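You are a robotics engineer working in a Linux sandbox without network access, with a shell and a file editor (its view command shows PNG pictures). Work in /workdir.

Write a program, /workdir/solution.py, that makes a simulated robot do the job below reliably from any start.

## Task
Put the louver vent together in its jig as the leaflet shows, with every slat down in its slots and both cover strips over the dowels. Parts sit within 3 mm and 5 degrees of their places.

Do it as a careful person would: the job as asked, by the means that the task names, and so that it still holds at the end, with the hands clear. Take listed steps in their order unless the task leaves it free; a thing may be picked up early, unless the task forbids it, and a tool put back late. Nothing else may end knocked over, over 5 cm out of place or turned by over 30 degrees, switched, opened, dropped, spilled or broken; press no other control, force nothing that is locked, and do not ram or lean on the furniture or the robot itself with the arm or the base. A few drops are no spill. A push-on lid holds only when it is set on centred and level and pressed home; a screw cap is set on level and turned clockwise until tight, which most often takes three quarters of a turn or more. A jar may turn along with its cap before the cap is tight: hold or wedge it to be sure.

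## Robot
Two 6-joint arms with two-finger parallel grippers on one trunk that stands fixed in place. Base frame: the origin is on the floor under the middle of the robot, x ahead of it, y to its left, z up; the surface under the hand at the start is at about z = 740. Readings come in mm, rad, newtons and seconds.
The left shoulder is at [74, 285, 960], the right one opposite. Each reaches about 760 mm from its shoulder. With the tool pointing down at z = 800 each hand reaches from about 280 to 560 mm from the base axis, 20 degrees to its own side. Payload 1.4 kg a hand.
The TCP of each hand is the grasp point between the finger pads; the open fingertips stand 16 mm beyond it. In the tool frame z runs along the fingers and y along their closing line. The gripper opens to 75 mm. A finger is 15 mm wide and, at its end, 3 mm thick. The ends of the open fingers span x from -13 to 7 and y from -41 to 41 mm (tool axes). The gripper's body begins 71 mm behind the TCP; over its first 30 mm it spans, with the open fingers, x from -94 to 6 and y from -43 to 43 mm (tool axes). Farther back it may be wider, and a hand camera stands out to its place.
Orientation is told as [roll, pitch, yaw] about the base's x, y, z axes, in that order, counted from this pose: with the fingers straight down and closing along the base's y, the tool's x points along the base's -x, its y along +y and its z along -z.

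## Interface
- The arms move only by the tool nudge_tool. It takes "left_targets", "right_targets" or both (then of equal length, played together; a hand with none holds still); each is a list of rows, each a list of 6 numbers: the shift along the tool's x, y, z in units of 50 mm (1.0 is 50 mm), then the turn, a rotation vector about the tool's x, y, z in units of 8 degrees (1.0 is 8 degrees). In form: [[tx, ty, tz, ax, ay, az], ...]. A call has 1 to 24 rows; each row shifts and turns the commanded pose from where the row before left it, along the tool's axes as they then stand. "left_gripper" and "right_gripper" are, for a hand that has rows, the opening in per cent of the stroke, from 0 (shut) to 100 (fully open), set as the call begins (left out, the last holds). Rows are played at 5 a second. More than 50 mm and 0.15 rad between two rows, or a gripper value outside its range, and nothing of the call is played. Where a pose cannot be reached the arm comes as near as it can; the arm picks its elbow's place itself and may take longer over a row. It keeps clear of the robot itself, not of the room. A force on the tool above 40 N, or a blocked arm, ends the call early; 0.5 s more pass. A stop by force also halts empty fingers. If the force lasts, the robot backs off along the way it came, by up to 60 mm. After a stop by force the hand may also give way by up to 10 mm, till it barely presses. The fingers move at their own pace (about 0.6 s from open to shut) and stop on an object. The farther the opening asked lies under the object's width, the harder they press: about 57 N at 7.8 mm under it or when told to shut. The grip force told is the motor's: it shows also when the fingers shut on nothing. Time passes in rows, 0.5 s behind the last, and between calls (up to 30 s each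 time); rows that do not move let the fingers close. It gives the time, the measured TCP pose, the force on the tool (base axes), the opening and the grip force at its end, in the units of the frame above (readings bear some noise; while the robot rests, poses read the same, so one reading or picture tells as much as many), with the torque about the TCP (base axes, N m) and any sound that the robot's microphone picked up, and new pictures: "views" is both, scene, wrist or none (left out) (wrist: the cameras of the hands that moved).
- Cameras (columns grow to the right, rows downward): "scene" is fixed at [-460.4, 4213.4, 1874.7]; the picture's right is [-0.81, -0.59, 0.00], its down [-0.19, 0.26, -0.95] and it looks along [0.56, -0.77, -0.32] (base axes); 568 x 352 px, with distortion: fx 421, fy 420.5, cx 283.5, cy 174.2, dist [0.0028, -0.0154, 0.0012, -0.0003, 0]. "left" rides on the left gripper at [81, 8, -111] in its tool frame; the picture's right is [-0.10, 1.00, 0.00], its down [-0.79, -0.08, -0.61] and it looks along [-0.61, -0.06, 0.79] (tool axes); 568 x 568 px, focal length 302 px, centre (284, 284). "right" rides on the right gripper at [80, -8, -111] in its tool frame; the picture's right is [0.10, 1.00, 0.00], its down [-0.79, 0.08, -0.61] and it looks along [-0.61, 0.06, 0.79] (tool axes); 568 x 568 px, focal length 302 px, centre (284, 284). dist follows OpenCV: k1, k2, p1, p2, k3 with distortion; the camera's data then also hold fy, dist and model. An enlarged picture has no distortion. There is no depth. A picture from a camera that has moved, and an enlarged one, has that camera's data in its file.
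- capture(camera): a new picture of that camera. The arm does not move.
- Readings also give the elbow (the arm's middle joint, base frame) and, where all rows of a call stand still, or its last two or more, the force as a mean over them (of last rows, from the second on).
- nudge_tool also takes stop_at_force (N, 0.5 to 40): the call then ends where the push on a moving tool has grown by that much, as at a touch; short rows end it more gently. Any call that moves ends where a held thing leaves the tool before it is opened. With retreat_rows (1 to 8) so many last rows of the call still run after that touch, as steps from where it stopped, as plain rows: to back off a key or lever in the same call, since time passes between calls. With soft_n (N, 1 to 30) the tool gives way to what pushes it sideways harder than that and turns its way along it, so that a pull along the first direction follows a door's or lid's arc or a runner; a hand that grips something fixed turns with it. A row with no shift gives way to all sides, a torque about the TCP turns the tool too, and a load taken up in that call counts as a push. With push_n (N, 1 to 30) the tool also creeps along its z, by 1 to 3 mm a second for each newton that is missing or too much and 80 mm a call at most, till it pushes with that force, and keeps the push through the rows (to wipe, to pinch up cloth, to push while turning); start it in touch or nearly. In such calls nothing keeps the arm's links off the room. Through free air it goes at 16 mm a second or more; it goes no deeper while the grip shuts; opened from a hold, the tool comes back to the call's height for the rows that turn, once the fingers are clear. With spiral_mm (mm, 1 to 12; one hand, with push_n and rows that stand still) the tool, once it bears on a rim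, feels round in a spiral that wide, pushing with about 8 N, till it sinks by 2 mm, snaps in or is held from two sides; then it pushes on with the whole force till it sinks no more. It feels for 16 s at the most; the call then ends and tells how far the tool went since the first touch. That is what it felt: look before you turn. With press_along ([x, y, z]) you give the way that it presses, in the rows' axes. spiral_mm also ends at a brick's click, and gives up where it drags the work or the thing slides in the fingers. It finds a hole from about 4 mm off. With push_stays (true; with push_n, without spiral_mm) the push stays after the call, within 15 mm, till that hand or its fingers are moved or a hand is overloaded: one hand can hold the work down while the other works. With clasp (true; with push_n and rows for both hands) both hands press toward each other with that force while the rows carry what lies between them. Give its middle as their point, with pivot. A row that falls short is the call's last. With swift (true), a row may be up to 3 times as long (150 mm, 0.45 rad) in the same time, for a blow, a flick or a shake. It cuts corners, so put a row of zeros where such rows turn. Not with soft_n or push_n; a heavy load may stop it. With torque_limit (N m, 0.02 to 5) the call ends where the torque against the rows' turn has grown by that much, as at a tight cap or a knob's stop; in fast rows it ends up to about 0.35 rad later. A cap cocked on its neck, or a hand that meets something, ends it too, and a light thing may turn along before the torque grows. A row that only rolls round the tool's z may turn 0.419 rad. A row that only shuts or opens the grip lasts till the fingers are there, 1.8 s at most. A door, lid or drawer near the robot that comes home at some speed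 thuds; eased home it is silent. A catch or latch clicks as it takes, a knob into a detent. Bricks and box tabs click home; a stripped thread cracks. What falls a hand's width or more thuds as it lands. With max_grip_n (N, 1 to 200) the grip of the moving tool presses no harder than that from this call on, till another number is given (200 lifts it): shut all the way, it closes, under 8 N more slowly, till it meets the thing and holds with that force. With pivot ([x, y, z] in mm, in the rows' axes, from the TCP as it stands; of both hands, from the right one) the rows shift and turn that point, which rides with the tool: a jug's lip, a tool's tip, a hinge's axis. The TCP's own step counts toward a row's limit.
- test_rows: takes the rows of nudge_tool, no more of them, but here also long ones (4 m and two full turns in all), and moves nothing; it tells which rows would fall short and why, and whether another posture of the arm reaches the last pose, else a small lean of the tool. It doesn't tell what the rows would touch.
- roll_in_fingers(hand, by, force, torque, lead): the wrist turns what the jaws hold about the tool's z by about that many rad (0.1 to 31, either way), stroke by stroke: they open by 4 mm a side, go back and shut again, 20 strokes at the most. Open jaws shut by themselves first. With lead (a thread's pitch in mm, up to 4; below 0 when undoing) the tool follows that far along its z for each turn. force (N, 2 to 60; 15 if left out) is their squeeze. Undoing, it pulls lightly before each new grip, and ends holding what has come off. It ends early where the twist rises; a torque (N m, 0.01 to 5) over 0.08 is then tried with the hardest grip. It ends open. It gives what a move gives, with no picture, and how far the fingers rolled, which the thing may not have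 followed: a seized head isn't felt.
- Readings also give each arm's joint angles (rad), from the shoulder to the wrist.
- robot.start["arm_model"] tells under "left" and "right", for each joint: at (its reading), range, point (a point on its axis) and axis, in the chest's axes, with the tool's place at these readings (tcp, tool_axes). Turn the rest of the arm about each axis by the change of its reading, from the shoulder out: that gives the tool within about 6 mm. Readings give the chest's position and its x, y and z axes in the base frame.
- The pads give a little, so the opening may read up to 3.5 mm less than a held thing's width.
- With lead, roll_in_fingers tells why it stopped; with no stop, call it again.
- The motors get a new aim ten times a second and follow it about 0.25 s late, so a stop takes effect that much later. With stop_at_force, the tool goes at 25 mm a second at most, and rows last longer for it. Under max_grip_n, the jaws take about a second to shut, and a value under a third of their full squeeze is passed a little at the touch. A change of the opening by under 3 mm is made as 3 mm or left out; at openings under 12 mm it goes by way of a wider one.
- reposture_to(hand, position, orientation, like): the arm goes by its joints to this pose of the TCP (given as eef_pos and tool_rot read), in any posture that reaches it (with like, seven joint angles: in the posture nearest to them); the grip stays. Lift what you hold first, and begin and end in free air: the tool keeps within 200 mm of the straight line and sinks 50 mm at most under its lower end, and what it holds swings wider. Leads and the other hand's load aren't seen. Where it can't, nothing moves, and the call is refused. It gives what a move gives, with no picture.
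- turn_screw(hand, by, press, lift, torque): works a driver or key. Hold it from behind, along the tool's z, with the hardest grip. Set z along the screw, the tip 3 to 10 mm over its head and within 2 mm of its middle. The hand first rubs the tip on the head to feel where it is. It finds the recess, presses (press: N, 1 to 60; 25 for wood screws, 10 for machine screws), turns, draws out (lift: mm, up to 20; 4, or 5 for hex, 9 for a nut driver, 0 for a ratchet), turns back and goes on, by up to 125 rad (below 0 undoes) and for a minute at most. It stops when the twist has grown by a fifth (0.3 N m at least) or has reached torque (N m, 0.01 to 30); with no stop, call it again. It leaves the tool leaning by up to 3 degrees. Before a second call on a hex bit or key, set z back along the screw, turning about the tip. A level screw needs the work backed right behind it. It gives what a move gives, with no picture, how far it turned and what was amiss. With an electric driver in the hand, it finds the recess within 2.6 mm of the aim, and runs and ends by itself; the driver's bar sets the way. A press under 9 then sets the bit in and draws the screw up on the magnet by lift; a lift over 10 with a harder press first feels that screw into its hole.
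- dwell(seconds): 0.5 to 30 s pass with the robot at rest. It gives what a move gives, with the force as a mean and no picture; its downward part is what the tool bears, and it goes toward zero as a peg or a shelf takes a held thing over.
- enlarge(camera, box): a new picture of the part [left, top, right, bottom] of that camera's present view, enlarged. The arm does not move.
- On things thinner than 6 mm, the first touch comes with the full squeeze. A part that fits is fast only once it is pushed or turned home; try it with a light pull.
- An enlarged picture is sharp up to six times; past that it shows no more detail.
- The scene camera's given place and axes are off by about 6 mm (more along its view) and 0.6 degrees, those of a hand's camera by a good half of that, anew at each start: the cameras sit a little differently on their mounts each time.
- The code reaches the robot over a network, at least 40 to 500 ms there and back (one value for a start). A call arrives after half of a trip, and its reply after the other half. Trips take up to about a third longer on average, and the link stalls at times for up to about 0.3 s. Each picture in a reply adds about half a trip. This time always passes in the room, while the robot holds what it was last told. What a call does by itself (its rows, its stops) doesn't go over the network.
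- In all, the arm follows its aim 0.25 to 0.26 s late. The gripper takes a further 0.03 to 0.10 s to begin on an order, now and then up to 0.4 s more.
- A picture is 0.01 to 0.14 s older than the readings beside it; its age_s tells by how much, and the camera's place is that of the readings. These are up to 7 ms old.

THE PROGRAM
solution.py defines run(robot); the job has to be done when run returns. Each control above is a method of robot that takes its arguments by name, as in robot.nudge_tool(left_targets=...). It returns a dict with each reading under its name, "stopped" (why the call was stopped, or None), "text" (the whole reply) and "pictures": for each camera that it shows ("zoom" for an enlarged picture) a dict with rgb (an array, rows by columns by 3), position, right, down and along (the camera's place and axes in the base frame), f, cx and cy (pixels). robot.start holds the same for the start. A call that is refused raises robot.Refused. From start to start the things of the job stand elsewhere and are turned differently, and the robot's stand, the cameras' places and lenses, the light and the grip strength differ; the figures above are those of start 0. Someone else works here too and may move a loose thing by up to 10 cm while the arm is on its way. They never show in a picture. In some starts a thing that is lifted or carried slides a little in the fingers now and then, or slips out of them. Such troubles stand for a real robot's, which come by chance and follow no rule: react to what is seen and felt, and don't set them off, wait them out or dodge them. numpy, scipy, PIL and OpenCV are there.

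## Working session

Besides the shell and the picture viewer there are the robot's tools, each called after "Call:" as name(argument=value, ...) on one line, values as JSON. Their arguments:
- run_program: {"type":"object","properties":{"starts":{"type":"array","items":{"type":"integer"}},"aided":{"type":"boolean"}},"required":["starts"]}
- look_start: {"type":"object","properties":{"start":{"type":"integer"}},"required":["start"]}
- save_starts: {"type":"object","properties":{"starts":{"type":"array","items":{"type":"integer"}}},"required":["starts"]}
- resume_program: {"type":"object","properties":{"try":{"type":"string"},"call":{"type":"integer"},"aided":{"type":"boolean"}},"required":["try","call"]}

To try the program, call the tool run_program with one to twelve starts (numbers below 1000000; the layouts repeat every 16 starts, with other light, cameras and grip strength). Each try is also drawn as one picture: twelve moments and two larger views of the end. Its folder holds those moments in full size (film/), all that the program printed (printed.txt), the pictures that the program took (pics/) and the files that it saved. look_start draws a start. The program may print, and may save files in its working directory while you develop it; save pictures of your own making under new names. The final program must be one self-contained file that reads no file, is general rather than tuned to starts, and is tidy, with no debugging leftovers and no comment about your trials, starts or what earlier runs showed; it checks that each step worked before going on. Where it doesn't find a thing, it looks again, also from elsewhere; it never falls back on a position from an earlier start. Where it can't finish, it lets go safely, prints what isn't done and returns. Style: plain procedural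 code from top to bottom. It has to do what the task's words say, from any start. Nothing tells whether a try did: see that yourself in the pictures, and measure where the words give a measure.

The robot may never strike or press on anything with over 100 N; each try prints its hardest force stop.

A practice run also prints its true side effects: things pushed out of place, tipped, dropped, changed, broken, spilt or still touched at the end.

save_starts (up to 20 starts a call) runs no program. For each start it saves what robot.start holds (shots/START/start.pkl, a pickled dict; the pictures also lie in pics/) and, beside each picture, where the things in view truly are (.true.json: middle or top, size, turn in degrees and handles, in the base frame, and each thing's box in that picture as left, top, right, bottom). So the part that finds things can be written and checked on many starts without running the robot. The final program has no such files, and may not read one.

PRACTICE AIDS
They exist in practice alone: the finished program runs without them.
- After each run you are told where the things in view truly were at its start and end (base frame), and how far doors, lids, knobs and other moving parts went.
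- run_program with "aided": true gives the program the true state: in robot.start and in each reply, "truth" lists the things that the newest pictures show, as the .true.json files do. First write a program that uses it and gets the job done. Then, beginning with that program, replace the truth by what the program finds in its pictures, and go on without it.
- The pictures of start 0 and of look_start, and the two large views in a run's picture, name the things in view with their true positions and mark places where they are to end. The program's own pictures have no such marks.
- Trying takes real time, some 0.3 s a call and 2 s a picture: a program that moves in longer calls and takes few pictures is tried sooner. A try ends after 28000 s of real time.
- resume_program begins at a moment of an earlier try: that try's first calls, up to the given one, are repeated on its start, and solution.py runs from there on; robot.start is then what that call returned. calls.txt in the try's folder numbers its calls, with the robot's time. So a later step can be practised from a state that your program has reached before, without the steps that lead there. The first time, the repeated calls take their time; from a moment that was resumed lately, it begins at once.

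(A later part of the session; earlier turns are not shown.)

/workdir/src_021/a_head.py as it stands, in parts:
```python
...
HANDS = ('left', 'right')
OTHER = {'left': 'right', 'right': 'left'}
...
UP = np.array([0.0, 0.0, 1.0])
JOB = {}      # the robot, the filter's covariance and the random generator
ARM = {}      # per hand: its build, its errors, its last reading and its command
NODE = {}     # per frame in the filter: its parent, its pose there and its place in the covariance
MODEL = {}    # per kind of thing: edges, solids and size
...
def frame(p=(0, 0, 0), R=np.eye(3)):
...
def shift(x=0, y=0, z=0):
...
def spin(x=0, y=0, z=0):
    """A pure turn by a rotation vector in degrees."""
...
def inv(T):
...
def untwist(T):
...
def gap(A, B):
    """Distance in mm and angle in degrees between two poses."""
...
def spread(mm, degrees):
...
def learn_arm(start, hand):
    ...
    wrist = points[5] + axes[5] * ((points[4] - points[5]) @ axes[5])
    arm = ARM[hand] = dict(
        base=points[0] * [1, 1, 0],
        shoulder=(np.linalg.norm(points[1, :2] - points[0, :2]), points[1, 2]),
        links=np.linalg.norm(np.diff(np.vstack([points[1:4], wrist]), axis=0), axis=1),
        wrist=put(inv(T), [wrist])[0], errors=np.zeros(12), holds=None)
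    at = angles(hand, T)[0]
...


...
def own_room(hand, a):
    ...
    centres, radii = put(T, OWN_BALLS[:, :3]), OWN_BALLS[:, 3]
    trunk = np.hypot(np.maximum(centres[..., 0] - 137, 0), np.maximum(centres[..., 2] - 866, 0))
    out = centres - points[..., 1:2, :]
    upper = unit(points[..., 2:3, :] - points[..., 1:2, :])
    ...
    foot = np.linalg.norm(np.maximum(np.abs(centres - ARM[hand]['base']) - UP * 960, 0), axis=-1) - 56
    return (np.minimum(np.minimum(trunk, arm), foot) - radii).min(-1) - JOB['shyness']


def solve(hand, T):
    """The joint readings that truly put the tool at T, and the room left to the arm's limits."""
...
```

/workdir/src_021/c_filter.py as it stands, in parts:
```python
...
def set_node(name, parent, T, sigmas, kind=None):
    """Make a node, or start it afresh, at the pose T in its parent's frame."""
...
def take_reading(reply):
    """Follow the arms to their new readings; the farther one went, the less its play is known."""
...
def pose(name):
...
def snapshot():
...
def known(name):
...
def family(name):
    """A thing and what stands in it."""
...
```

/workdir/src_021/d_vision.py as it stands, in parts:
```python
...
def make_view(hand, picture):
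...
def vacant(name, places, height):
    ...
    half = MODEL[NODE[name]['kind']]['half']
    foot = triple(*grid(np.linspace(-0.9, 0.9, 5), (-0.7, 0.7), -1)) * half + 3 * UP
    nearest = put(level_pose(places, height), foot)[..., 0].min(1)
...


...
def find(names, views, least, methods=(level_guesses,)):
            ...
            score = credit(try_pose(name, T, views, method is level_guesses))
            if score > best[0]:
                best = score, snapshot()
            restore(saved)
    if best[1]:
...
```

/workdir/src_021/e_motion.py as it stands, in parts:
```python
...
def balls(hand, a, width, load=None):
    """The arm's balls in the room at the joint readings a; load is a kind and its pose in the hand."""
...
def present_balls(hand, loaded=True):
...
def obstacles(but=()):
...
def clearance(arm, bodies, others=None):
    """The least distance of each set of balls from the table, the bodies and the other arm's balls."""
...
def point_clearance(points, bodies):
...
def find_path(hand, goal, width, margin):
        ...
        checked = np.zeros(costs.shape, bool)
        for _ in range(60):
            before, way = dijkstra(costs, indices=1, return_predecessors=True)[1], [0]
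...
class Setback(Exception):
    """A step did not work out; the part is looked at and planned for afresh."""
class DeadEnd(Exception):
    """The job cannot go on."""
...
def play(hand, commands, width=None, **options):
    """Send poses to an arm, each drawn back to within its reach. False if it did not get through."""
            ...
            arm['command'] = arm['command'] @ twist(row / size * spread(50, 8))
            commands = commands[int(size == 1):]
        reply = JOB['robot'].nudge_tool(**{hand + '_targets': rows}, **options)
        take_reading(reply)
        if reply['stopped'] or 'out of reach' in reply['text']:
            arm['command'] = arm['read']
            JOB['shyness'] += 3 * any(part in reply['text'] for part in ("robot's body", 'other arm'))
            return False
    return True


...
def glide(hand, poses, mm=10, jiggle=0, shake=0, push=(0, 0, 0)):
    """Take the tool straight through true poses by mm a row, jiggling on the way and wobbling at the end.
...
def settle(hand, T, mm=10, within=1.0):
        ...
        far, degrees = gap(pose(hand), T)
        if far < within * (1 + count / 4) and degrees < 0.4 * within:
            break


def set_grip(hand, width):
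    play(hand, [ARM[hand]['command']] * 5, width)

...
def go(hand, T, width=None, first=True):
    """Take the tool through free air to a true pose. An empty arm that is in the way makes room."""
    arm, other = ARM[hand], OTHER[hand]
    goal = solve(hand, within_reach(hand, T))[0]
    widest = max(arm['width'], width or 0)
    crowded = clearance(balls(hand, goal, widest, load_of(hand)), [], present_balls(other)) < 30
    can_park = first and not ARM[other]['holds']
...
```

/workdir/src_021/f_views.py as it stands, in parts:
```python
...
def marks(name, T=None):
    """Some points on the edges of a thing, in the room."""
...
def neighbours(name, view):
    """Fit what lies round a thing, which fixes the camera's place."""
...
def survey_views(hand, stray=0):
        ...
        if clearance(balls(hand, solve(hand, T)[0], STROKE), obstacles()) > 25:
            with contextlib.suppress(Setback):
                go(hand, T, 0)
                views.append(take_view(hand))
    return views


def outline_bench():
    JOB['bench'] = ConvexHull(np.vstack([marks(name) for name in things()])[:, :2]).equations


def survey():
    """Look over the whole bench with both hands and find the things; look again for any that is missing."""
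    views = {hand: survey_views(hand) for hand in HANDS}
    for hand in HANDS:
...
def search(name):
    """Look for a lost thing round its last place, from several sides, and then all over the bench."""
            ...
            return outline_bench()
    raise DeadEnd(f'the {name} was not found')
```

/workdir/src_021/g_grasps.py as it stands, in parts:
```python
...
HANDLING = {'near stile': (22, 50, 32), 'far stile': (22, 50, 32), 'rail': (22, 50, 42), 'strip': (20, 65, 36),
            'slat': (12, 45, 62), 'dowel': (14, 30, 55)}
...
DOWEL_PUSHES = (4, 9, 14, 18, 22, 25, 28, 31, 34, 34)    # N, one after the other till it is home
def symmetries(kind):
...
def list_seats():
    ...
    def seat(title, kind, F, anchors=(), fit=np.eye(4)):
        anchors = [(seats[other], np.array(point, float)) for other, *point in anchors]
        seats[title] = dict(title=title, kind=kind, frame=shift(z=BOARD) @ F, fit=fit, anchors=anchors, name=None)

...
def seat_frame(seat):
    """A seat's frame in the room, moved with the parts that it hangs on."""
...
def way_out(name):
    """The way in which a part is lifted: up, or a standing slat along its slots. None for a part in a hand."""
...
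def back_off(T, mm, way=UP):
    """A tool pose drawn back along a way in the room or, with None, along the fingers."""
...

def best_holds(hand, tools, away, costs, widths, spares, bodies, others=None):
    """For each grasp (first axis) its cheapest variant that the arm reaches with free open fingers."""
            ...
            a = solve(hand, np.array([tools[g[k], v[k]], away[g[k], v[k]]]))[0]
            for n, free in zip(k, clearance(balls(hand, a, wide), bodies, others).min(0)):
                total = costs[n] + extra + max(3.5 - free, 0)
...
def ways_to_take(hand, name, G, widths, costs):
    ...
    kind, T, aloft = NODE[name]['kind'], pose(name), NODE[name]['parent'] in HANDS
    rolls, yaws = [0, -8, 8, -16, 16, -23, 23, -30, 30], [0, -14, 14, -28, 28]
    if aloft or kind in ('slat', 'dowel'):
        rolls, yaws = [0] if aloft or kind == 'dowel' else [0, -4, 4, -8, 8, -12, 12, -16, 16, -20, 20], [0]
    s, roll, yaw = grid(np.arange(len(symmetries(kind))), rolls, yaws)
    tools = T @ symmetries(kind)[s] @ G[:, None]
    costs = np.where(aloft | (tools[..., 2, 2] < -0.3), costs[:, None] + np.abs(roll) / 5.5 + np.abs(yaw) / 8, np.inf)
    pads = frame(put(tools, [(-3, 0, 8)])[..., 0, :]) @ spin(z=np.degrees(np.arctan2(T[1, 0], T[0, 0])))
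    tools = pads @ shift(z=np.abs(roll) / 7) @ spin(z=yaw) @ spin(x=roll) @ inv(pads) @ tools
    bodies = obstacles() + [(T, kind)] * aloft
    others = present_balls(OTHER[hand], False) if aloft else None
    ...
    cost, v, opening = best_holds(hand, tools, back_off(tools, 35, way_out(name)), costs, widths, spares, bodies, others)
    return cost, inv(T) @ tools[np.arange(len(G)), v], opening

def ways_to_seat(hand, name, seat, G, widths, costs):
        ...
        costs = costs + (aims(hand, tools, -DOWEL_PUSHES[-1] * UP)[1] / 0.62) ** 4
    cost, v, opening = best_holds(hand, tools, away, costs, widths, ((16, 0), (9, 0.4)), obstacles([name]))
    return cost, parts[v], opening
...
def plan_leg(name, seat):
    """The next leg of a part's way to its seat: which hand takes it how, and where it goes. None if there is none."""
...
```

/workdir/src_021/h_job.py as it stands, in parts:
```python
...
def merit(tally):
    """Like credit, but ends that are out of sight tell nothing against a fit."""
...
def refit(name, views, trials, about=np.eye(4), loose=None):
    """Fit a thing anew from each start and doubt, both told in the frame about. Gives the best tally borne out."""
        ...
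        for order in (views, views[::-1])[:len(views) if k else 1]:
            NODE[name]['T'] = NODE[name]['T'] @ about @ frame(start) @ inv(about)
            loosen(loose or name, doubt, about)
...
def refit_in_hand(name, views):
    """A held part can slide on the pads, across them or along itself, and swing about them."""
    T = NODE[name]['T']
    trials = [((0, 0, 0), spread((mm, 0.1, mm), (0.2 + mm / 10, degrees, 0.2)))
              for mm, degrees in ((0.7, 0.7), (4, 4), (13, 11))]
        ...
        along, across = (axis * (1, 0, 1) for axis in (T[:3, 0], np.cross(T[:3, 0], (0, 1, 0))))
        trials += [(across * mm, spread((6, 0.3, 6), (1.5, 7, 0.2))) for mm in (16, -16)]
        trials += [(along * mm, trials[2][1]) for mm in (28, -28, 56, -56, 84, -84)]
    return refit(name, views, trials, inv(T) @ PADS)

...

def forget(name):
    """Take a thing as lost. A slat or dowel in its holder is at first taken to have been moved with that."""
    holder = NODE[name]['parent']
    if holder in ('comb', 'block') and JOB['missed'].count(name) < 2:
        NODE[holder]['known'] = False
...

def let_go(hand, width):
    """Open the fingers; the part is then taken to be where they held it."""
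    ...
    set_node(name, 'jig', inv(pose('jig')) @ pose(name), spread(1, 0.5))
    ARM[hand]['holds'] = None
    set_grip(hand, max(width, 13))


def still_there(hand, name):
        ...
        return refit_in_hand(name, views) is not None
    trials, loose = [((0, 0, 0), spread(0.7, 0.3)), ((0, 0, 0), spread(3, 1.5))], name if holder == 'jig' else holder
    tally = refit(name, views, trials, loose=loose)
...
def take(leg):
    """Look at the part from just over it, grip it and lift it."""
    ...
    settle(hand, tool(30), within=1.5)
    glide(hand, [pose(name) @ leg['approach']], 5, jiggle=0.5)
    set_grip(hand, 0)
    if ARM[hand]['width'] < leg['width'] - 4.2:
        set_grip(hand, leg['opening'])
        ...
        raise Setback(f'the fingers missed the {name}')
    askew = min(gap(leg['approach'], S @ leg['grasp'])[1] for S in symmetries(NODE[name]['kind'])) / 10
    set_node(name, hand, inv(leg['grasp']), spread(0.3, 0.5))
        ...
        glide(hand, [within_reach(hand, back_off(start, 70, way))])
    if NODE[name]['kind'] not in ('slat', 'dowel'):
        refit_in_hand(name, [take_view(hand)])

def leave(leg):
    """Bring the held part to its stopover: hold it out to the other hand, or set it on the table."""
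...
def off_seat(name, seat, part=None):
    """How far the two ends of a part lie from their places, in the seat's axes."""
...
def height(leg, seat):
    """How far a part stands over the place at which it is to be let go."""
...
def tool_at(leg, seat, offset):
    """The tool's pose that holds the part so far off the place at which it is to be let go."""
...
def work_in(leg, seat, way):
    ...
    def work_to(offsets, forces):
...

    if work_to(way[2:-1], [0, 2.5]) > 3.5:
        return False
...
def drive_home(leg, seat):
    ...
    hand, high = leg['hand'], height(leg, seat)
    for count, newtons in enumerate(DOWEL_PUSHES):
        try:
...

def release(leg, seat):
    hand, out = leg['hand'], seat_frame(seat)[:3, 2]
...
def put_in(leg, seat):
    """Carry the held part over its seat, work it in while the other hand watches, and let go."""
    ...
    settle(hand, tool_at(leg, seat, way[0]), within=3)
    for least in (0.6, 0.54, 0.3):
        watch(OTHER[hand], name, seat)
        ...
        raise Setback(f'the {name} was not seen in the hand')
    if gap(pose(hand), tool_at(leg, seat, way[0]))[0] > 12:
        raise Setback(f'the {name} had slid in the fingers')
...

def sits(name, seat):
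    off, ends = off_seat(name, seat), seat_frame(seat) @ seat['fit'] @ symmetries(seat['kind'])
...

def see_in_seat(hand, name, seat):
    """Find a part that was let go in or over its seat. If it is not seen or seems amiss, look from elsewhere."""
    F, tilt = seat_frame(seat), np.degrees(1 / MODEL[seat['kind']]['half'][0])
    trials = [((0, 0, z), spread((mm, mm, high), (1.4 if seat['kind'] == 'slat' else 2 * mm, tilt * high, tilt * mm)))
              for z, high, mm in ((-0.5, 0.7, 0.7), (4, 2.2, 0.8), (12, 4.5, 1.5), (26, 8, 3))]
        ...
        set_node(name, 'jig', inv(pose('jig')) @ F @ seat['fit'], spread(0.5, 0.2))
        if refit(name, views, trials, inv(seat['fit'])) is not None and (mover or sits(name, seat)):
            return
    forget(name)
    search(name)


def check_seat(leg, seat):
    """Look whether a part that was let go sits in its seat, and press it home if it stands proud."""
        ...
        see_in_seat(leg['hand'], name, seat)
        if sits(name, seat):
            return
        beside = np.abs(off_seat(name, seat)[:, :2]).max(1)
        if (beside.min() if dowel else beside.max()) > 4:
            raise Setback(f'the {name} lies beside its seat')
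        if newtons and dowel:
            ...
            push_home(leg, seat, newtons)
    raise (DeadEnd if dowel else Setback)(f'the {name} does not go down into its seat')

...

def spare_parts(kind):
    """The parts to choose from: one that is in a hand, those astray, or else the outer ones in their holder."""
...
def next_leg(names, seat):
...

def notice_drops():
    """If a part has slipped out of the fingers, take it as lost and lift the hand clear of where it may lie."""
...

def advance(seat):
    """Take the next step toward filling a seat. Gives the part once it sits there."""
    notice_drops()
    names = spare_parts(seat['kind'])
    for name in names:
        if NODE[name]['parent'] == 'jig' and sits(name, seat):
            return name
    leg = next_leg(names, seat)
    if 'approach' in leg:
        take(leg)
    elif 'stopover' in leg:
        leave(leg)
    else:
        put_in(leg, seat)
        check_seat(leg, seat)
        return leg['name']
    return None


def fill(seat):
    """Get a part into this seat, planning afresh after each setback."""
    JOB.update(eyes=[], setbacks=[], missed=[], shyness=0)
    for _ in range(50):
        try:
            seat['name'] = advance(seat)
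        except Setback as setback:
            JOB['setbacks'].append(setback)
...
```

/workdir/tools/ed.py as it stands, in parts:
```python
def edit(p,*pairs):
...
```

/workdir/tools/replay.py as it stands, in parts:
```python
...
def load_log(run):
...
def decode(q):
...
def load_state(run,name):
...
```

```bash
cd /workdir; cat > /tmp/e1.py <<'E'
exec(open('/workdir/tools/ed.py').read())
edit('src/a_head.py',
 ("""    trunk = np.hypot(np.maximum(centres[..., 0] - 137, 0), np.maximum(centres[..., 2] - 866, 0))
""","""    trunk, wrist = (np.linalg.norm(np.maximum(p[..., ::2] - (137, 866), 0), axis=-1) for p in (centres, points[..., 3:5, :]))
"""),
 ("""    return (np.minimum(np.minimum(trunk, arm), foot) - radii).min(-1) - JOB['shyness']""",
  """    return np.minimum((np.min([trunk, arm, foot], 0) - radii).min(-1), wrist.min(-1) - 80) - JOB['shyness']"""),
 ("errors=np.zeros(12), holds=None)","errors=np.zeros(12), holds=None, trail=[], jammed=False)"))
edit('src/e_motion.py',
 ("""            commands = commands[int(size == 1):]
""","""            arm['trail'].append(arm['command'])
            commands = commands[int(size == 1):]
"""),
 ("""            arm['command'] = arm['read']
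            JOB['shyness'] += 3 * any(part in reply['text'] for part in ("robot's body", 'other arm'))
            return False
    return True
""","""            reached = np.argmin([np.dot(gap(T, arm['read']), (1, 3)) for T in arm['trail'][-len(rows):]])
            del arm['trail'][reached - len(rows):]
            arm.update(command=arm['read'], jammed=any(part in reply['text'] for part in ("robot's body", 'other arm')))
            JOB['shyness'] += 3 * arm['jammed']
            return False
    return True


def back_out(hand):
    \"\"\"Take an arm that has come too near the robot itself a little way back along the way it came.\"\"\"
    arm, way = ARM[hand], [ARM[hand]['command']]
    while arm['trail'] and np.dot(gap(way[-1], arm['read']), (1, 3)) < 50:
        way.append(arm['trail'].pop())
    arm['jammed'] = False
    play(hand, way[1:] + way[-1:] * 2)
"""),
 ("""    arm = ARM[hand]
    for count in range(4):
        glide(hand, [T], mm, shake=1)""","""    arm, before = ARM[hand], ARM[hand]['bias']
    for count in range(4):
        glide(hand, [T], mm, shake=1)"""),
 ("""        if far < within * (1 + count / 4) and degrees < 0.4 * within:
            break
""","""        if far < within * (1 + count / 4) and degrees < 0.4 * within:
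            return
    if far > 4 + 2 * within:
        arm['bias'] = before
        raise Setback('the hand did not get to its place')
"""),
 ("""    arm, other = ARM[hand], OTHER[hand]
    goal =""","""    arm, other = ARM[hand], OTHER[hand]
    if arm['jammed']:
        back_out(hand)
    goal ="""))
edit('src/g_grasps.py',
 ("def best_holds(hand, tools, away, costs, widths, spares, bodies, others=None):","def best_holds(hand, tools, away, costs, widths, spares, room):"),
 ("clearance(balls(hand, a, wide), bodies, others).min(0)","room(balls(hand, a, wide)).min(0)"),
 ("""    A far bar may be taken askew: it comes square to the pads as they shut.\"\"\"""",
  """    What lies far off may be taken askew: it comes square to the pads as they shut.\"\"\""""),
 (("    rolls, yaws = [0, -8, 8","    s, roll, yaw = grid"),
  """    rolls, yaws = [0, -8, 8, -16, 16, -23, 23, -30, 30], [0, -14, 14, -28, 28]
    if aloft or kind == 'dowel':
        rolls, yaws = [0], [0] if aloft or abs(T[2, 0]) > 0.5 else yaws + [-42, 42]
    elif kind == 'slat':
        rolls, yaws = [0, -4, 4, -8, 8, -12, 12, -16, 16, -20, 20], [0]
"""),
 (("    bodies = obstacles() + [(T, kind)] * aloft","    return cost, inv(T)"),
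  """    bodies, others = obstacles(), present_balls(OTHER[hand], False)

    def room(arms):
        free = clearance(arms, bodies)
        return np.minimum(free - 25, clearance(arms, [(T, kind)], others)) if aloft else free

    spares = ((20, 0), (28, 0.2), (37, 0.4), (13, 0.8), (7, 2.5))
    cost, v, opening = best_holds(hand, tools, back_off(tools, 35, way_out(name)), costs, widths, spares, room)
"""),
 ("""    cost, v, opening = best_holds(hand, tools, away, costs, widths, ((16, 0), (9, 0.4)), obstacles([name]))""",
  """    bodies = obstacles([name])
    cost, v, opening = best_holds(hand, tools, away, costs, widths, ((16, 0), (9, 0.4)), lambda arms: clearance(arms, bodies))"""))
edit('src/d_vision.py',
 ("(-0.7, 0.7), -1)) * half","(-0.7, 0, 0.7), -1)) * half"),
 ("""            if score > best[0]:
                best = score, snapshot()
""","""            others = obstacles([*family(name), 'comb', 'block'])
            if score > best[0] and point_clearance(pose(name)[None, :3, 3], others) > -1:
                best = score, snapshot()
"""))
edit('src/h_job.py',
 ("@ about @ frame(start) @ inv(about)","@ about @ start @ inv(about)"),
 ("trials = [((0, 0, 0), spread((mm, 0.1, mm)","trials = [(shift(), spread((mm, 0.1, mm)"),
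 ("""        trials += [(across * mm, spread((6, 0.3, 6), (1.5, 7, 0.2))) for mm in (16, -16)]
        trials += [(along * mm, trials[2][1]) for mm in (28, -28, 56, -56, 84, -84)]
""","""        trials += [(frame(across * mm), spread((6, 0.3, 6), (1.5, 7, 0.2))) for mm in (16, -16)]
        for step in (1, -1, 2, -2, 3, -3):
            trials += [(frame(along * 28 * step), trials[2][1]), (spin(y=22 * step), spread((8, 0.3, 8), (1.5, 10, 0.2)))]
"""),
 ("""    trials, loose = [((0, 0, 0), spread(0.7, 0.3)), ((0, 0, 0), spread(3, 1.5))]""","""    trials, loose = [(shift(), spread(0.7, 0.3)), (shift(), spread(3, 1.5))]"""),
 ("trials = [((0, 0, z), spread(","trials = [(shift(z=z), spread("),
 ("""    glide(hand, [pose(name) @ leg['approach']], 5, jiggle=0.5)
""","""    flat = not aloft and marks(name)[:, 2].max() - (pose(name) @ leg['approach'] @ shift(z=16))[2, 3] < 10
    glide(hand, [pose(name) @ leg['approach'] @ shift(z=2.5 * flat)], 5, jiggle=0.5)
"""),
 ("work_to(way[2:-1], [0, 2.5])","work_to(way[2:-1], [0, 2.5, 4.5])"),
 ("for least in (0.6, 0.54, 0.3):","for least in (0.6, 0.54, 0.48):"),
 ("""    if gap(pose(hand), tool_at(leg, seat, way[0]))[0] > 12:""",
  """    if gap(pose(hand), tool_at(leg, seat, way[0]))[0] > 12 or solve(hand, tool_at(leg, seat, way[-1]))[1] < -4:"""),
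 ("""        if refit(name, views, trials, inv(seat['fit'])) is not None and (mover or sits(name, seat)):
            return
    forget(name)
    search(name)
""","""        if refit(name, views, trials, inv(seat['fit'])) is None:
            forget(name)
        elif mover or sits(name, seat):
            return
    search(name)
"""))
E
python3 /tmp/e1.py; sed -n 120,168p src/b_models.py; cat tools/evalcases.py | head -40
```

```text
def leaflet_shape():
    foot, top = [(x, y, -132.5) for x in (-210, 210) for y in (-96.5, 96.5)], [(-210, 0, 132.5), (210, 0, 132.5)]
    edges = [line(foot[k], foot[k + 2], 40) for k in (0, 1)]
    edges += [line(p, top[k // 2], 24) for k, p in enumerate(foot)]
    return edges, [hull(foot + top)]


def finger_points(side):
    return np.array([(x, side * y, z) for z, back, thick in FINGER for x in (back, FINGER_FRONT) for y in (0, thick)])


def finger_shape(side):
    """Its edges are those that the hand's own camera sees against the room when it is open."""
    outer = [(FINGER_FRONT, side * thick, z) for z, back, thick in FINGER[:5]]
    inner = [(back, 0, z) for z, back, thick in FINGER[:5]]
    edges = [line(row[k], row[k + 1], 4) for row in (outer, inner) for k in range(4)]
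    edges.append(line((FINGER_FRONT, -side, 16), (FINGER_FRONT, 2.6 * side, 16), 2))
    points = finger_points(side)
    return edges, [hull(points[:16]), hull(points[12:])]


def build_models():
    strip = bar((168, 17, 6), 28, 5)
    strip[0].extend(ring(HOLE[1] * s, z, 5.6) for s in (-1, 1) for z in (-6, 6))
    palm = [block((-94, 8), (-62, 62), (-101, -55)), block((-90, 2), (-46, 46), (-215, -100)),
            block((0, 102), (-24, 24), (-138, -102))]
    shapes = {
        'jig': (jig_shape(), (142, 190, BOARD)),
        'near stile': (stile_shape(1), (168, 19, 19)),
        'far stile': (stile_shape(-1), (168, 19, 19)),
        'rail': (rail_shape(), (120, 19, 19)),
        'strip': (strip, (168, 17, 6)),
        'slat': (bar((91.5, 3, 18), 18, 2), (91.5, 3, 18)),
        'dowel': (dowel_shape(), (29, 5, 5)),
        'comb': (bar((70, 112, 10), 6, 8), (70, 112, 10)),
        'block': (bar((90, 19, 11), 16, 4), (90, 19, 11)),
        'leaflet': (leaflet_shape(), (210, 96.5, 132.5)),
        'finger+': (finger_shape(1), (94, 28, 57)),
        'finger-': (finger_shape(-1), (94, 28, 57)),
        'palm': (([np.zeros((0, 7))], palm), (102, 62, 215)),
        'link': (bar((34, 34, 34), 1, 1), (34, 34, 34)),
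        'beam': (([np.zeros((0, 7))], [block((-200, 160), (-545, 545), (770, 859))]), (200, 545, 859)),
        'mast': (([np.zeros((0, 7))], [block((-70, 35), (-40, 40), (859, 1600))]), (70, 40, 1600)),
    }
    for kind, ((edges, solids), half) in shapes.items():
        most = max(len(s) for s in solids)
        padded = [np.pad(s, ((0, most - len(s)), (0, 0)), 'edge') for s in solids]
        MODEL[kind] = dict(edges=np.vstack(edges), solids=np.array(padded), half=np.array(half, float))
# evalcases.py TAG RUN... : redo each saved refit with the present code; error against the true centre (jig frame)
exec(open('/workdir/tools/dev.py').read());exec(open('/workdir/tools/replay.py').read())
JIG={0:(460,120),1:(360,70),2:(460,70),3:(510,70),4:(510,120),5:(460,70),6:(460,120),7:(360,120),8:(360,70),9:(410,20),14:(360,70)}
def setup(c,L):
    restore(c['snap']);JOB.update(rng=np.random.default_rng(3),seated=c['seated'],bench=c['bench'],shyness=0);V=[]
    for h,n,r in c['views']:
        JOB['reply']=r;p=list(decode(L[n][2])['pictures'].values())[0];V.append(make_view(h,p))
    return V
def trials_of(c):
    if c['by'][0]=='still_there': return [((0,0,0),d) for d in c['args'][0]]
    kind=NODE[c['name']]['kind'];tilt=np.degrees(1/MODEL[kind]['half'][0])
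    return [((0, 0, z), spread((mm, mm, high), (1.4 if kind == 'slat' else 2 * mm, tilt * high, tilt * mm))) for z, high, mm in ((-0.5, 0.7, 0.7), (4, 2.2, 0.8), (12, 4.5, 1.5), (26, 8, 3))]
def error(c,L,run):
    kind=NODE[c['name']]['kind'].split()[-1];est=(inv(pose('jig'))@pose(c['name']))[:3,3]+(*JIG[int(run.split('start')[1])%16],740)
    n=c['views'][-1][1];ts=[t['centre'] for m in (n,n-1,c['views'][0][1]) for t in L[m][2].get('truth') or [] if t['name'].endswith(kind)]
    if not ts: return np.full(3,np.nan)
    d=min((est-t for t in ts),key=np.linalg.norm);return d if np.linalg.norm(d)<45 else np.full(3,np.nan)
if __name__=='__main__':
  build_models();R={};G=np.random.default_rng(0)
  for run in sys.argv[2:]:
    L=load_log(run);C=pickle.load(open(f'/workdir/cases/{run}.pkl','rb'))
    for c in C:
        V=setup(c,L)
        if os.environ.get('SLIDE'):
            if c['by'][1] not in('put_in','check_seat'): continue
            if c['by'][1]=='put_in':
                T1=NODE[c['name']]['T'];a=G.uniform(-1,1,3)*(8,12,4)*(0.6 if 'dowel' in c['name'] else 1);NODE[c['name']]['T']=PADS@shift(a[0],0,a[1])@spin(y=a[2])@inv(PADS)@T1
            else: NODE[c['name']]['T']=NODE[c['name']]['T']@c['args'][1]@shift(z=-G.uniform(4,16))@inv(c['args'][1])
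        if os.environ.get('FLIP') and c['by'][1]=='put_in': V=V[::-1]
        T0=NODE[c['name']]['T'];e0=error(c,L,run)
        if c['by'][0]=='refit_in_hand': t=refit_in_hand(c['name'],V);ok=t is not None
        else: t=refit(c['name'],V,trials_of(c),*c['args'][1:3]);ok=t is not None
        R[run,c['views'][-1][1]]=dict(name=c['name'],by=c['by'],ok=ok,e0=e0,e=error(c,L,run),moved=untwist(inv(T0)@NODE[c['name']]['T']),nv=len(V),m=merit(t))
  pickle.dump(R,open(f'/tmp/ev_{sys.argv[1]}.pkl','wb'))
```

```bash
cd /workdir; cat > /tmp/e2.py <<'E'
exec(open('/workdir/tools/ed.py').read())
edit('src/h_job.py',
 (("def forget(name):","def let_go("),'''def lose(name):
    set_node(name, 'jig', inv(pose('jig')) @ pose(name), spread(1, 0.5))
    NODE[name]['known'] = False


def forget(name):
    """Take a thing as lost. A slat or dowel in its holder is at first taken to have been moved with that."""
    holder = NODE[name]['parent']
    if holder in ('comb', 'block') and JOB['missed'].count(name) < 2:
        NODE[holder]['known'] = False
        JOB['missed'].append(name)
    else:
        lose(name)


'''),
 (("    flat = not aloft","    set_grip(hand, 0)\n    if ARM"),'''    thin_and_flat = holder == 'jig' and MODEL[kind]['half'].min() < 6 and np.ptp(marks(name)[:, 2]) < 30
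    glide(hand, [pose(name) @ leg['approach'] @ shift(z=2.5 * thin_and_flat)], 5, jiggle=0.5)
'''),
 ("""    holder = NODE[name]['parent']
    aloft, way = holder""","""    holder, kind = NODE[name]['parent'], NODE[name]['kind']
    aloft, way = holder"""),
 ("for S in symmetries(NODE[name]['kind'])) / 10","for S in symmetries(kind)) / 10"),
 ("    if NODE[name]['kind'] not in ('slat', 'dowel'):\n        refit_in_hand","    if kind not in ('slat', 'dowel'):\n        refit_in_hand"),
 (("    for count, newtons in enumerate(DOWEL_PUSHES):","def release("),'''    with contextlib.suppress(Setback):
        for count, newtons in enumerate(DOWEL_PUSHES):
            glide(hand, [tool_at(leg, seat, shift(z=high - 1))], 8, 0.3, 0.6, -UP * newtons)
            glide(hand, [tool_at(leg, seat, shift(z=height(leg, seat) + 0.3 * newtons))], 10, 0.3, 0.6, -UP)
            high = height(leg, seat)
            if count == 1 and (high > 35.5 or np.abs(off_seat(leg['name'], seat)[:, :2]).max(1).min() > 6):
                return False
            if high < 0.8:
                break
    return True


'''),
 (("def sits(name, seat):","def see_in_seat("),'''def over_seat(name, seat):
    """True if a part is in line with its seat, however high it stands."""
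    beside, ends = np.abs(off_seat(name, seat)[:, :2]).max(1), seat_frame(seat) @ seat['fit'] @ symmetries(seat['kind'])
    return (beside.min() if seat['kind'] == 'dowel' else beside.max()) < 4 and min(gap(T, pose(name))[1] for T in ends) < 15


def sits(name, seat):
    return over_seat(name, seat) and off_seat(name, seat)[:, 2].max() < 2


'''),
 ("""is None:
            forget(name)
        elif mover""","""is None:
            lose(name)
        elif mover"""),
 (("        beside = np.abs(off_seat(name, seat)[:, :2]).max(1)\n        if (beside.min() if dowel","            raise Setback(f'the {name} lies beside"),"        if not over_seat(name, seat):\n"),
 ("    raise (DeadEnd if dowel else Setback)","    seat['leg'] = None\n    raise (DeadEnd if dowel else Setback)"),
 (("def spare_parts(kind):","def notice_drops():"),'''def next_leg(spare, seat):
    """The best leg for a part that is in a hand, else for those astray, else for the outer ones in their holder."""
    held, astray = ([n for n in spare if NODE[n]['parent'] in places] for places in (HANDS, ['jig']))
    legs = [leg for leg in (plan_leg(name, seat) for name in held or astray or sorted({spare[0], spare[-1]})) if leg]
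    if not legs:
        raise Setback('no way to take it was found')
    return min(legs, key=lambda leg: leg['cost'])


'''),
 ("""            ARM[hand]['holds'] = None
            forget(name)
            low""","""            ARM[hand]['holds'] = None
            lose(name)
            low"""),
 (("def advance(seat):","def fill(seat):"),'''def advance(seat):
    """Take the next step toward filling a seat; once a part sits there, the seat gets its name."""
    notice_drops()
    spare = [name for name, node in NODE.items() if node['kind'] == seat['kind'] and name not in JOB['seated']]
    lost, leg = [name for name in spare if not known(name)], seat['leg']
    if leg and NODE[leg['name']]['parent'] == 'jig' and over_seat(leg['name'], seat):
        check_seat(leg, seat)
    elif lost and not any(ARM[hand]['holds'] for hand in HANDS):
        search(lost[0] if NODE[lost[0]]['parent'] == 'jig' else NODE[lost[0]]['parent'])
    else:
        leg = next_leg(spare, seat)
        if 'approach' in leg:
            take(leg)
        elif 'stopover' in leg:
            leave(leg)
        else:
            seat['leg'] = leg
            put_in(leg, seat)
            check_seat(leg, seat)


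'''),
 ("""        if sits(name, seat):
            return
        if not over""","""        if sits(name, seat):
            seat['name'] = name
            return
        if not over"""),
 ("            seat['name'] = advance(seat)\n","            advance(seat)\n"),
 ("for _ in range(50):","for _ in range(60):"))
edit('src/g_grasps.py',("anchors=anchors, name=None)","anchors=anchors, name=None, leg=None)"))
edit('src/f_views.py',("""    raise DeadEnd(f'the {name} was not found')
""","""    if kind in HANDLING or not JOB['missed']:
        raise DeadEnd(f'the {name} was not found')
    NODE[name]['known'] = True    # a holder that is nowhere else stands where it stood; the part has left it
    lose(JOB['missed'][-1])
"""))
edit('tools/evalcases.py',("[((0,0,0),d) for","[(shift(),d) for"),("[((0, 0, z), spread(","[(shift(z=z), spread("))
E
python3 /tmp/e2.py; tools/build.sh None; cat tools/dev.py | head -12; cat > /tmp/t5.py <<'E'
exec(open('tools/dev.py').read()); exec(open('tools/replay.py').read())
import time
np.set_printoptions(precision=1,suppress=True,linewidth=200)
run='021_start109';L=load_log(run)
s,seats=load_state(run,'sb0999')
# views of calls 1008..1010
for i in range(1003,1011): print(i,L[i][0],list((L[i][2].get('pictures') or {})))
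V=[]
for i in range(1003,1011):
    q=decode(L[i][2])
    if L[i][0]=='dwell': take_reading(q)
    if L[i][0]=='capture':
        v=make_view(L[i][1]['camera'],list(q['pictures'].values())[0]);neighbours('slat 4',v);V.append(v)
T0=NODE['slat 4']['T'];t=time.time();r=refit_in_hand('slat 4',V);d=untwist(inv(T0)@NODE['slat 4']['T']);print(r,merit(r),d[:3],np.degrees(d[3:]),time.time()-t)
E
python3 /tmp/t5.py
```

```text
2363 solution.py
import os,sys,glob,pickle,time
os.environ['OMP_NUM_THREADS']=os.environ['OPENBLAS_NUM_THREADS']='1'
for _f in sorted(glob.glob('/workdir/src/*.py')): exec(compile(open(_f).read(),_f,'exec'))
np.set_printoptions(precision=2,suppress=True,linewidth=190)
def rgb_of(v): return np.clip(np.exp(v['log'])-12,0,255).astype(np.uint8)
def draw(v,names=None,scale=1,gamma=.8,fingers=False):
    im=(255*(rgb_of(v)[...,::-1]/255.)**gamma).astype(np.uint8)
    im=cv2.resize(im,None,fx=scale,fy=scale,interpolation=cv2.INTER_CUBIC);C=pose(v['hand']+' camera');B=bodies_in_room(v['hand'])
    L=[(NODE[n]['kind'],pose(n),B) for n in (things() if names is None else names)]
    if fingers: L+=[(k,pose(v['hand'])@o,[]) for k,o in finger_offsets(ARM[v['hand']]['width']).items()]
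    for k,T,B in L:
        e,uv,n,J=visible_edges(v,C,k,T,B)
1003 nudge_tool []
1004 nudge_tool []
1005 nudge_tool []
1006 dwell []
1007 capture ['left']
1008 enlarge ['zoom']
1009 dwell []
1010 capture ['right']
[[71.8 80. ]
 [14.9 18. ]] 0.8023960284811021 [ -0.7  -0.1 -10.1] [ -0.1 -27.   -0. ] 0.7872762680053711
```

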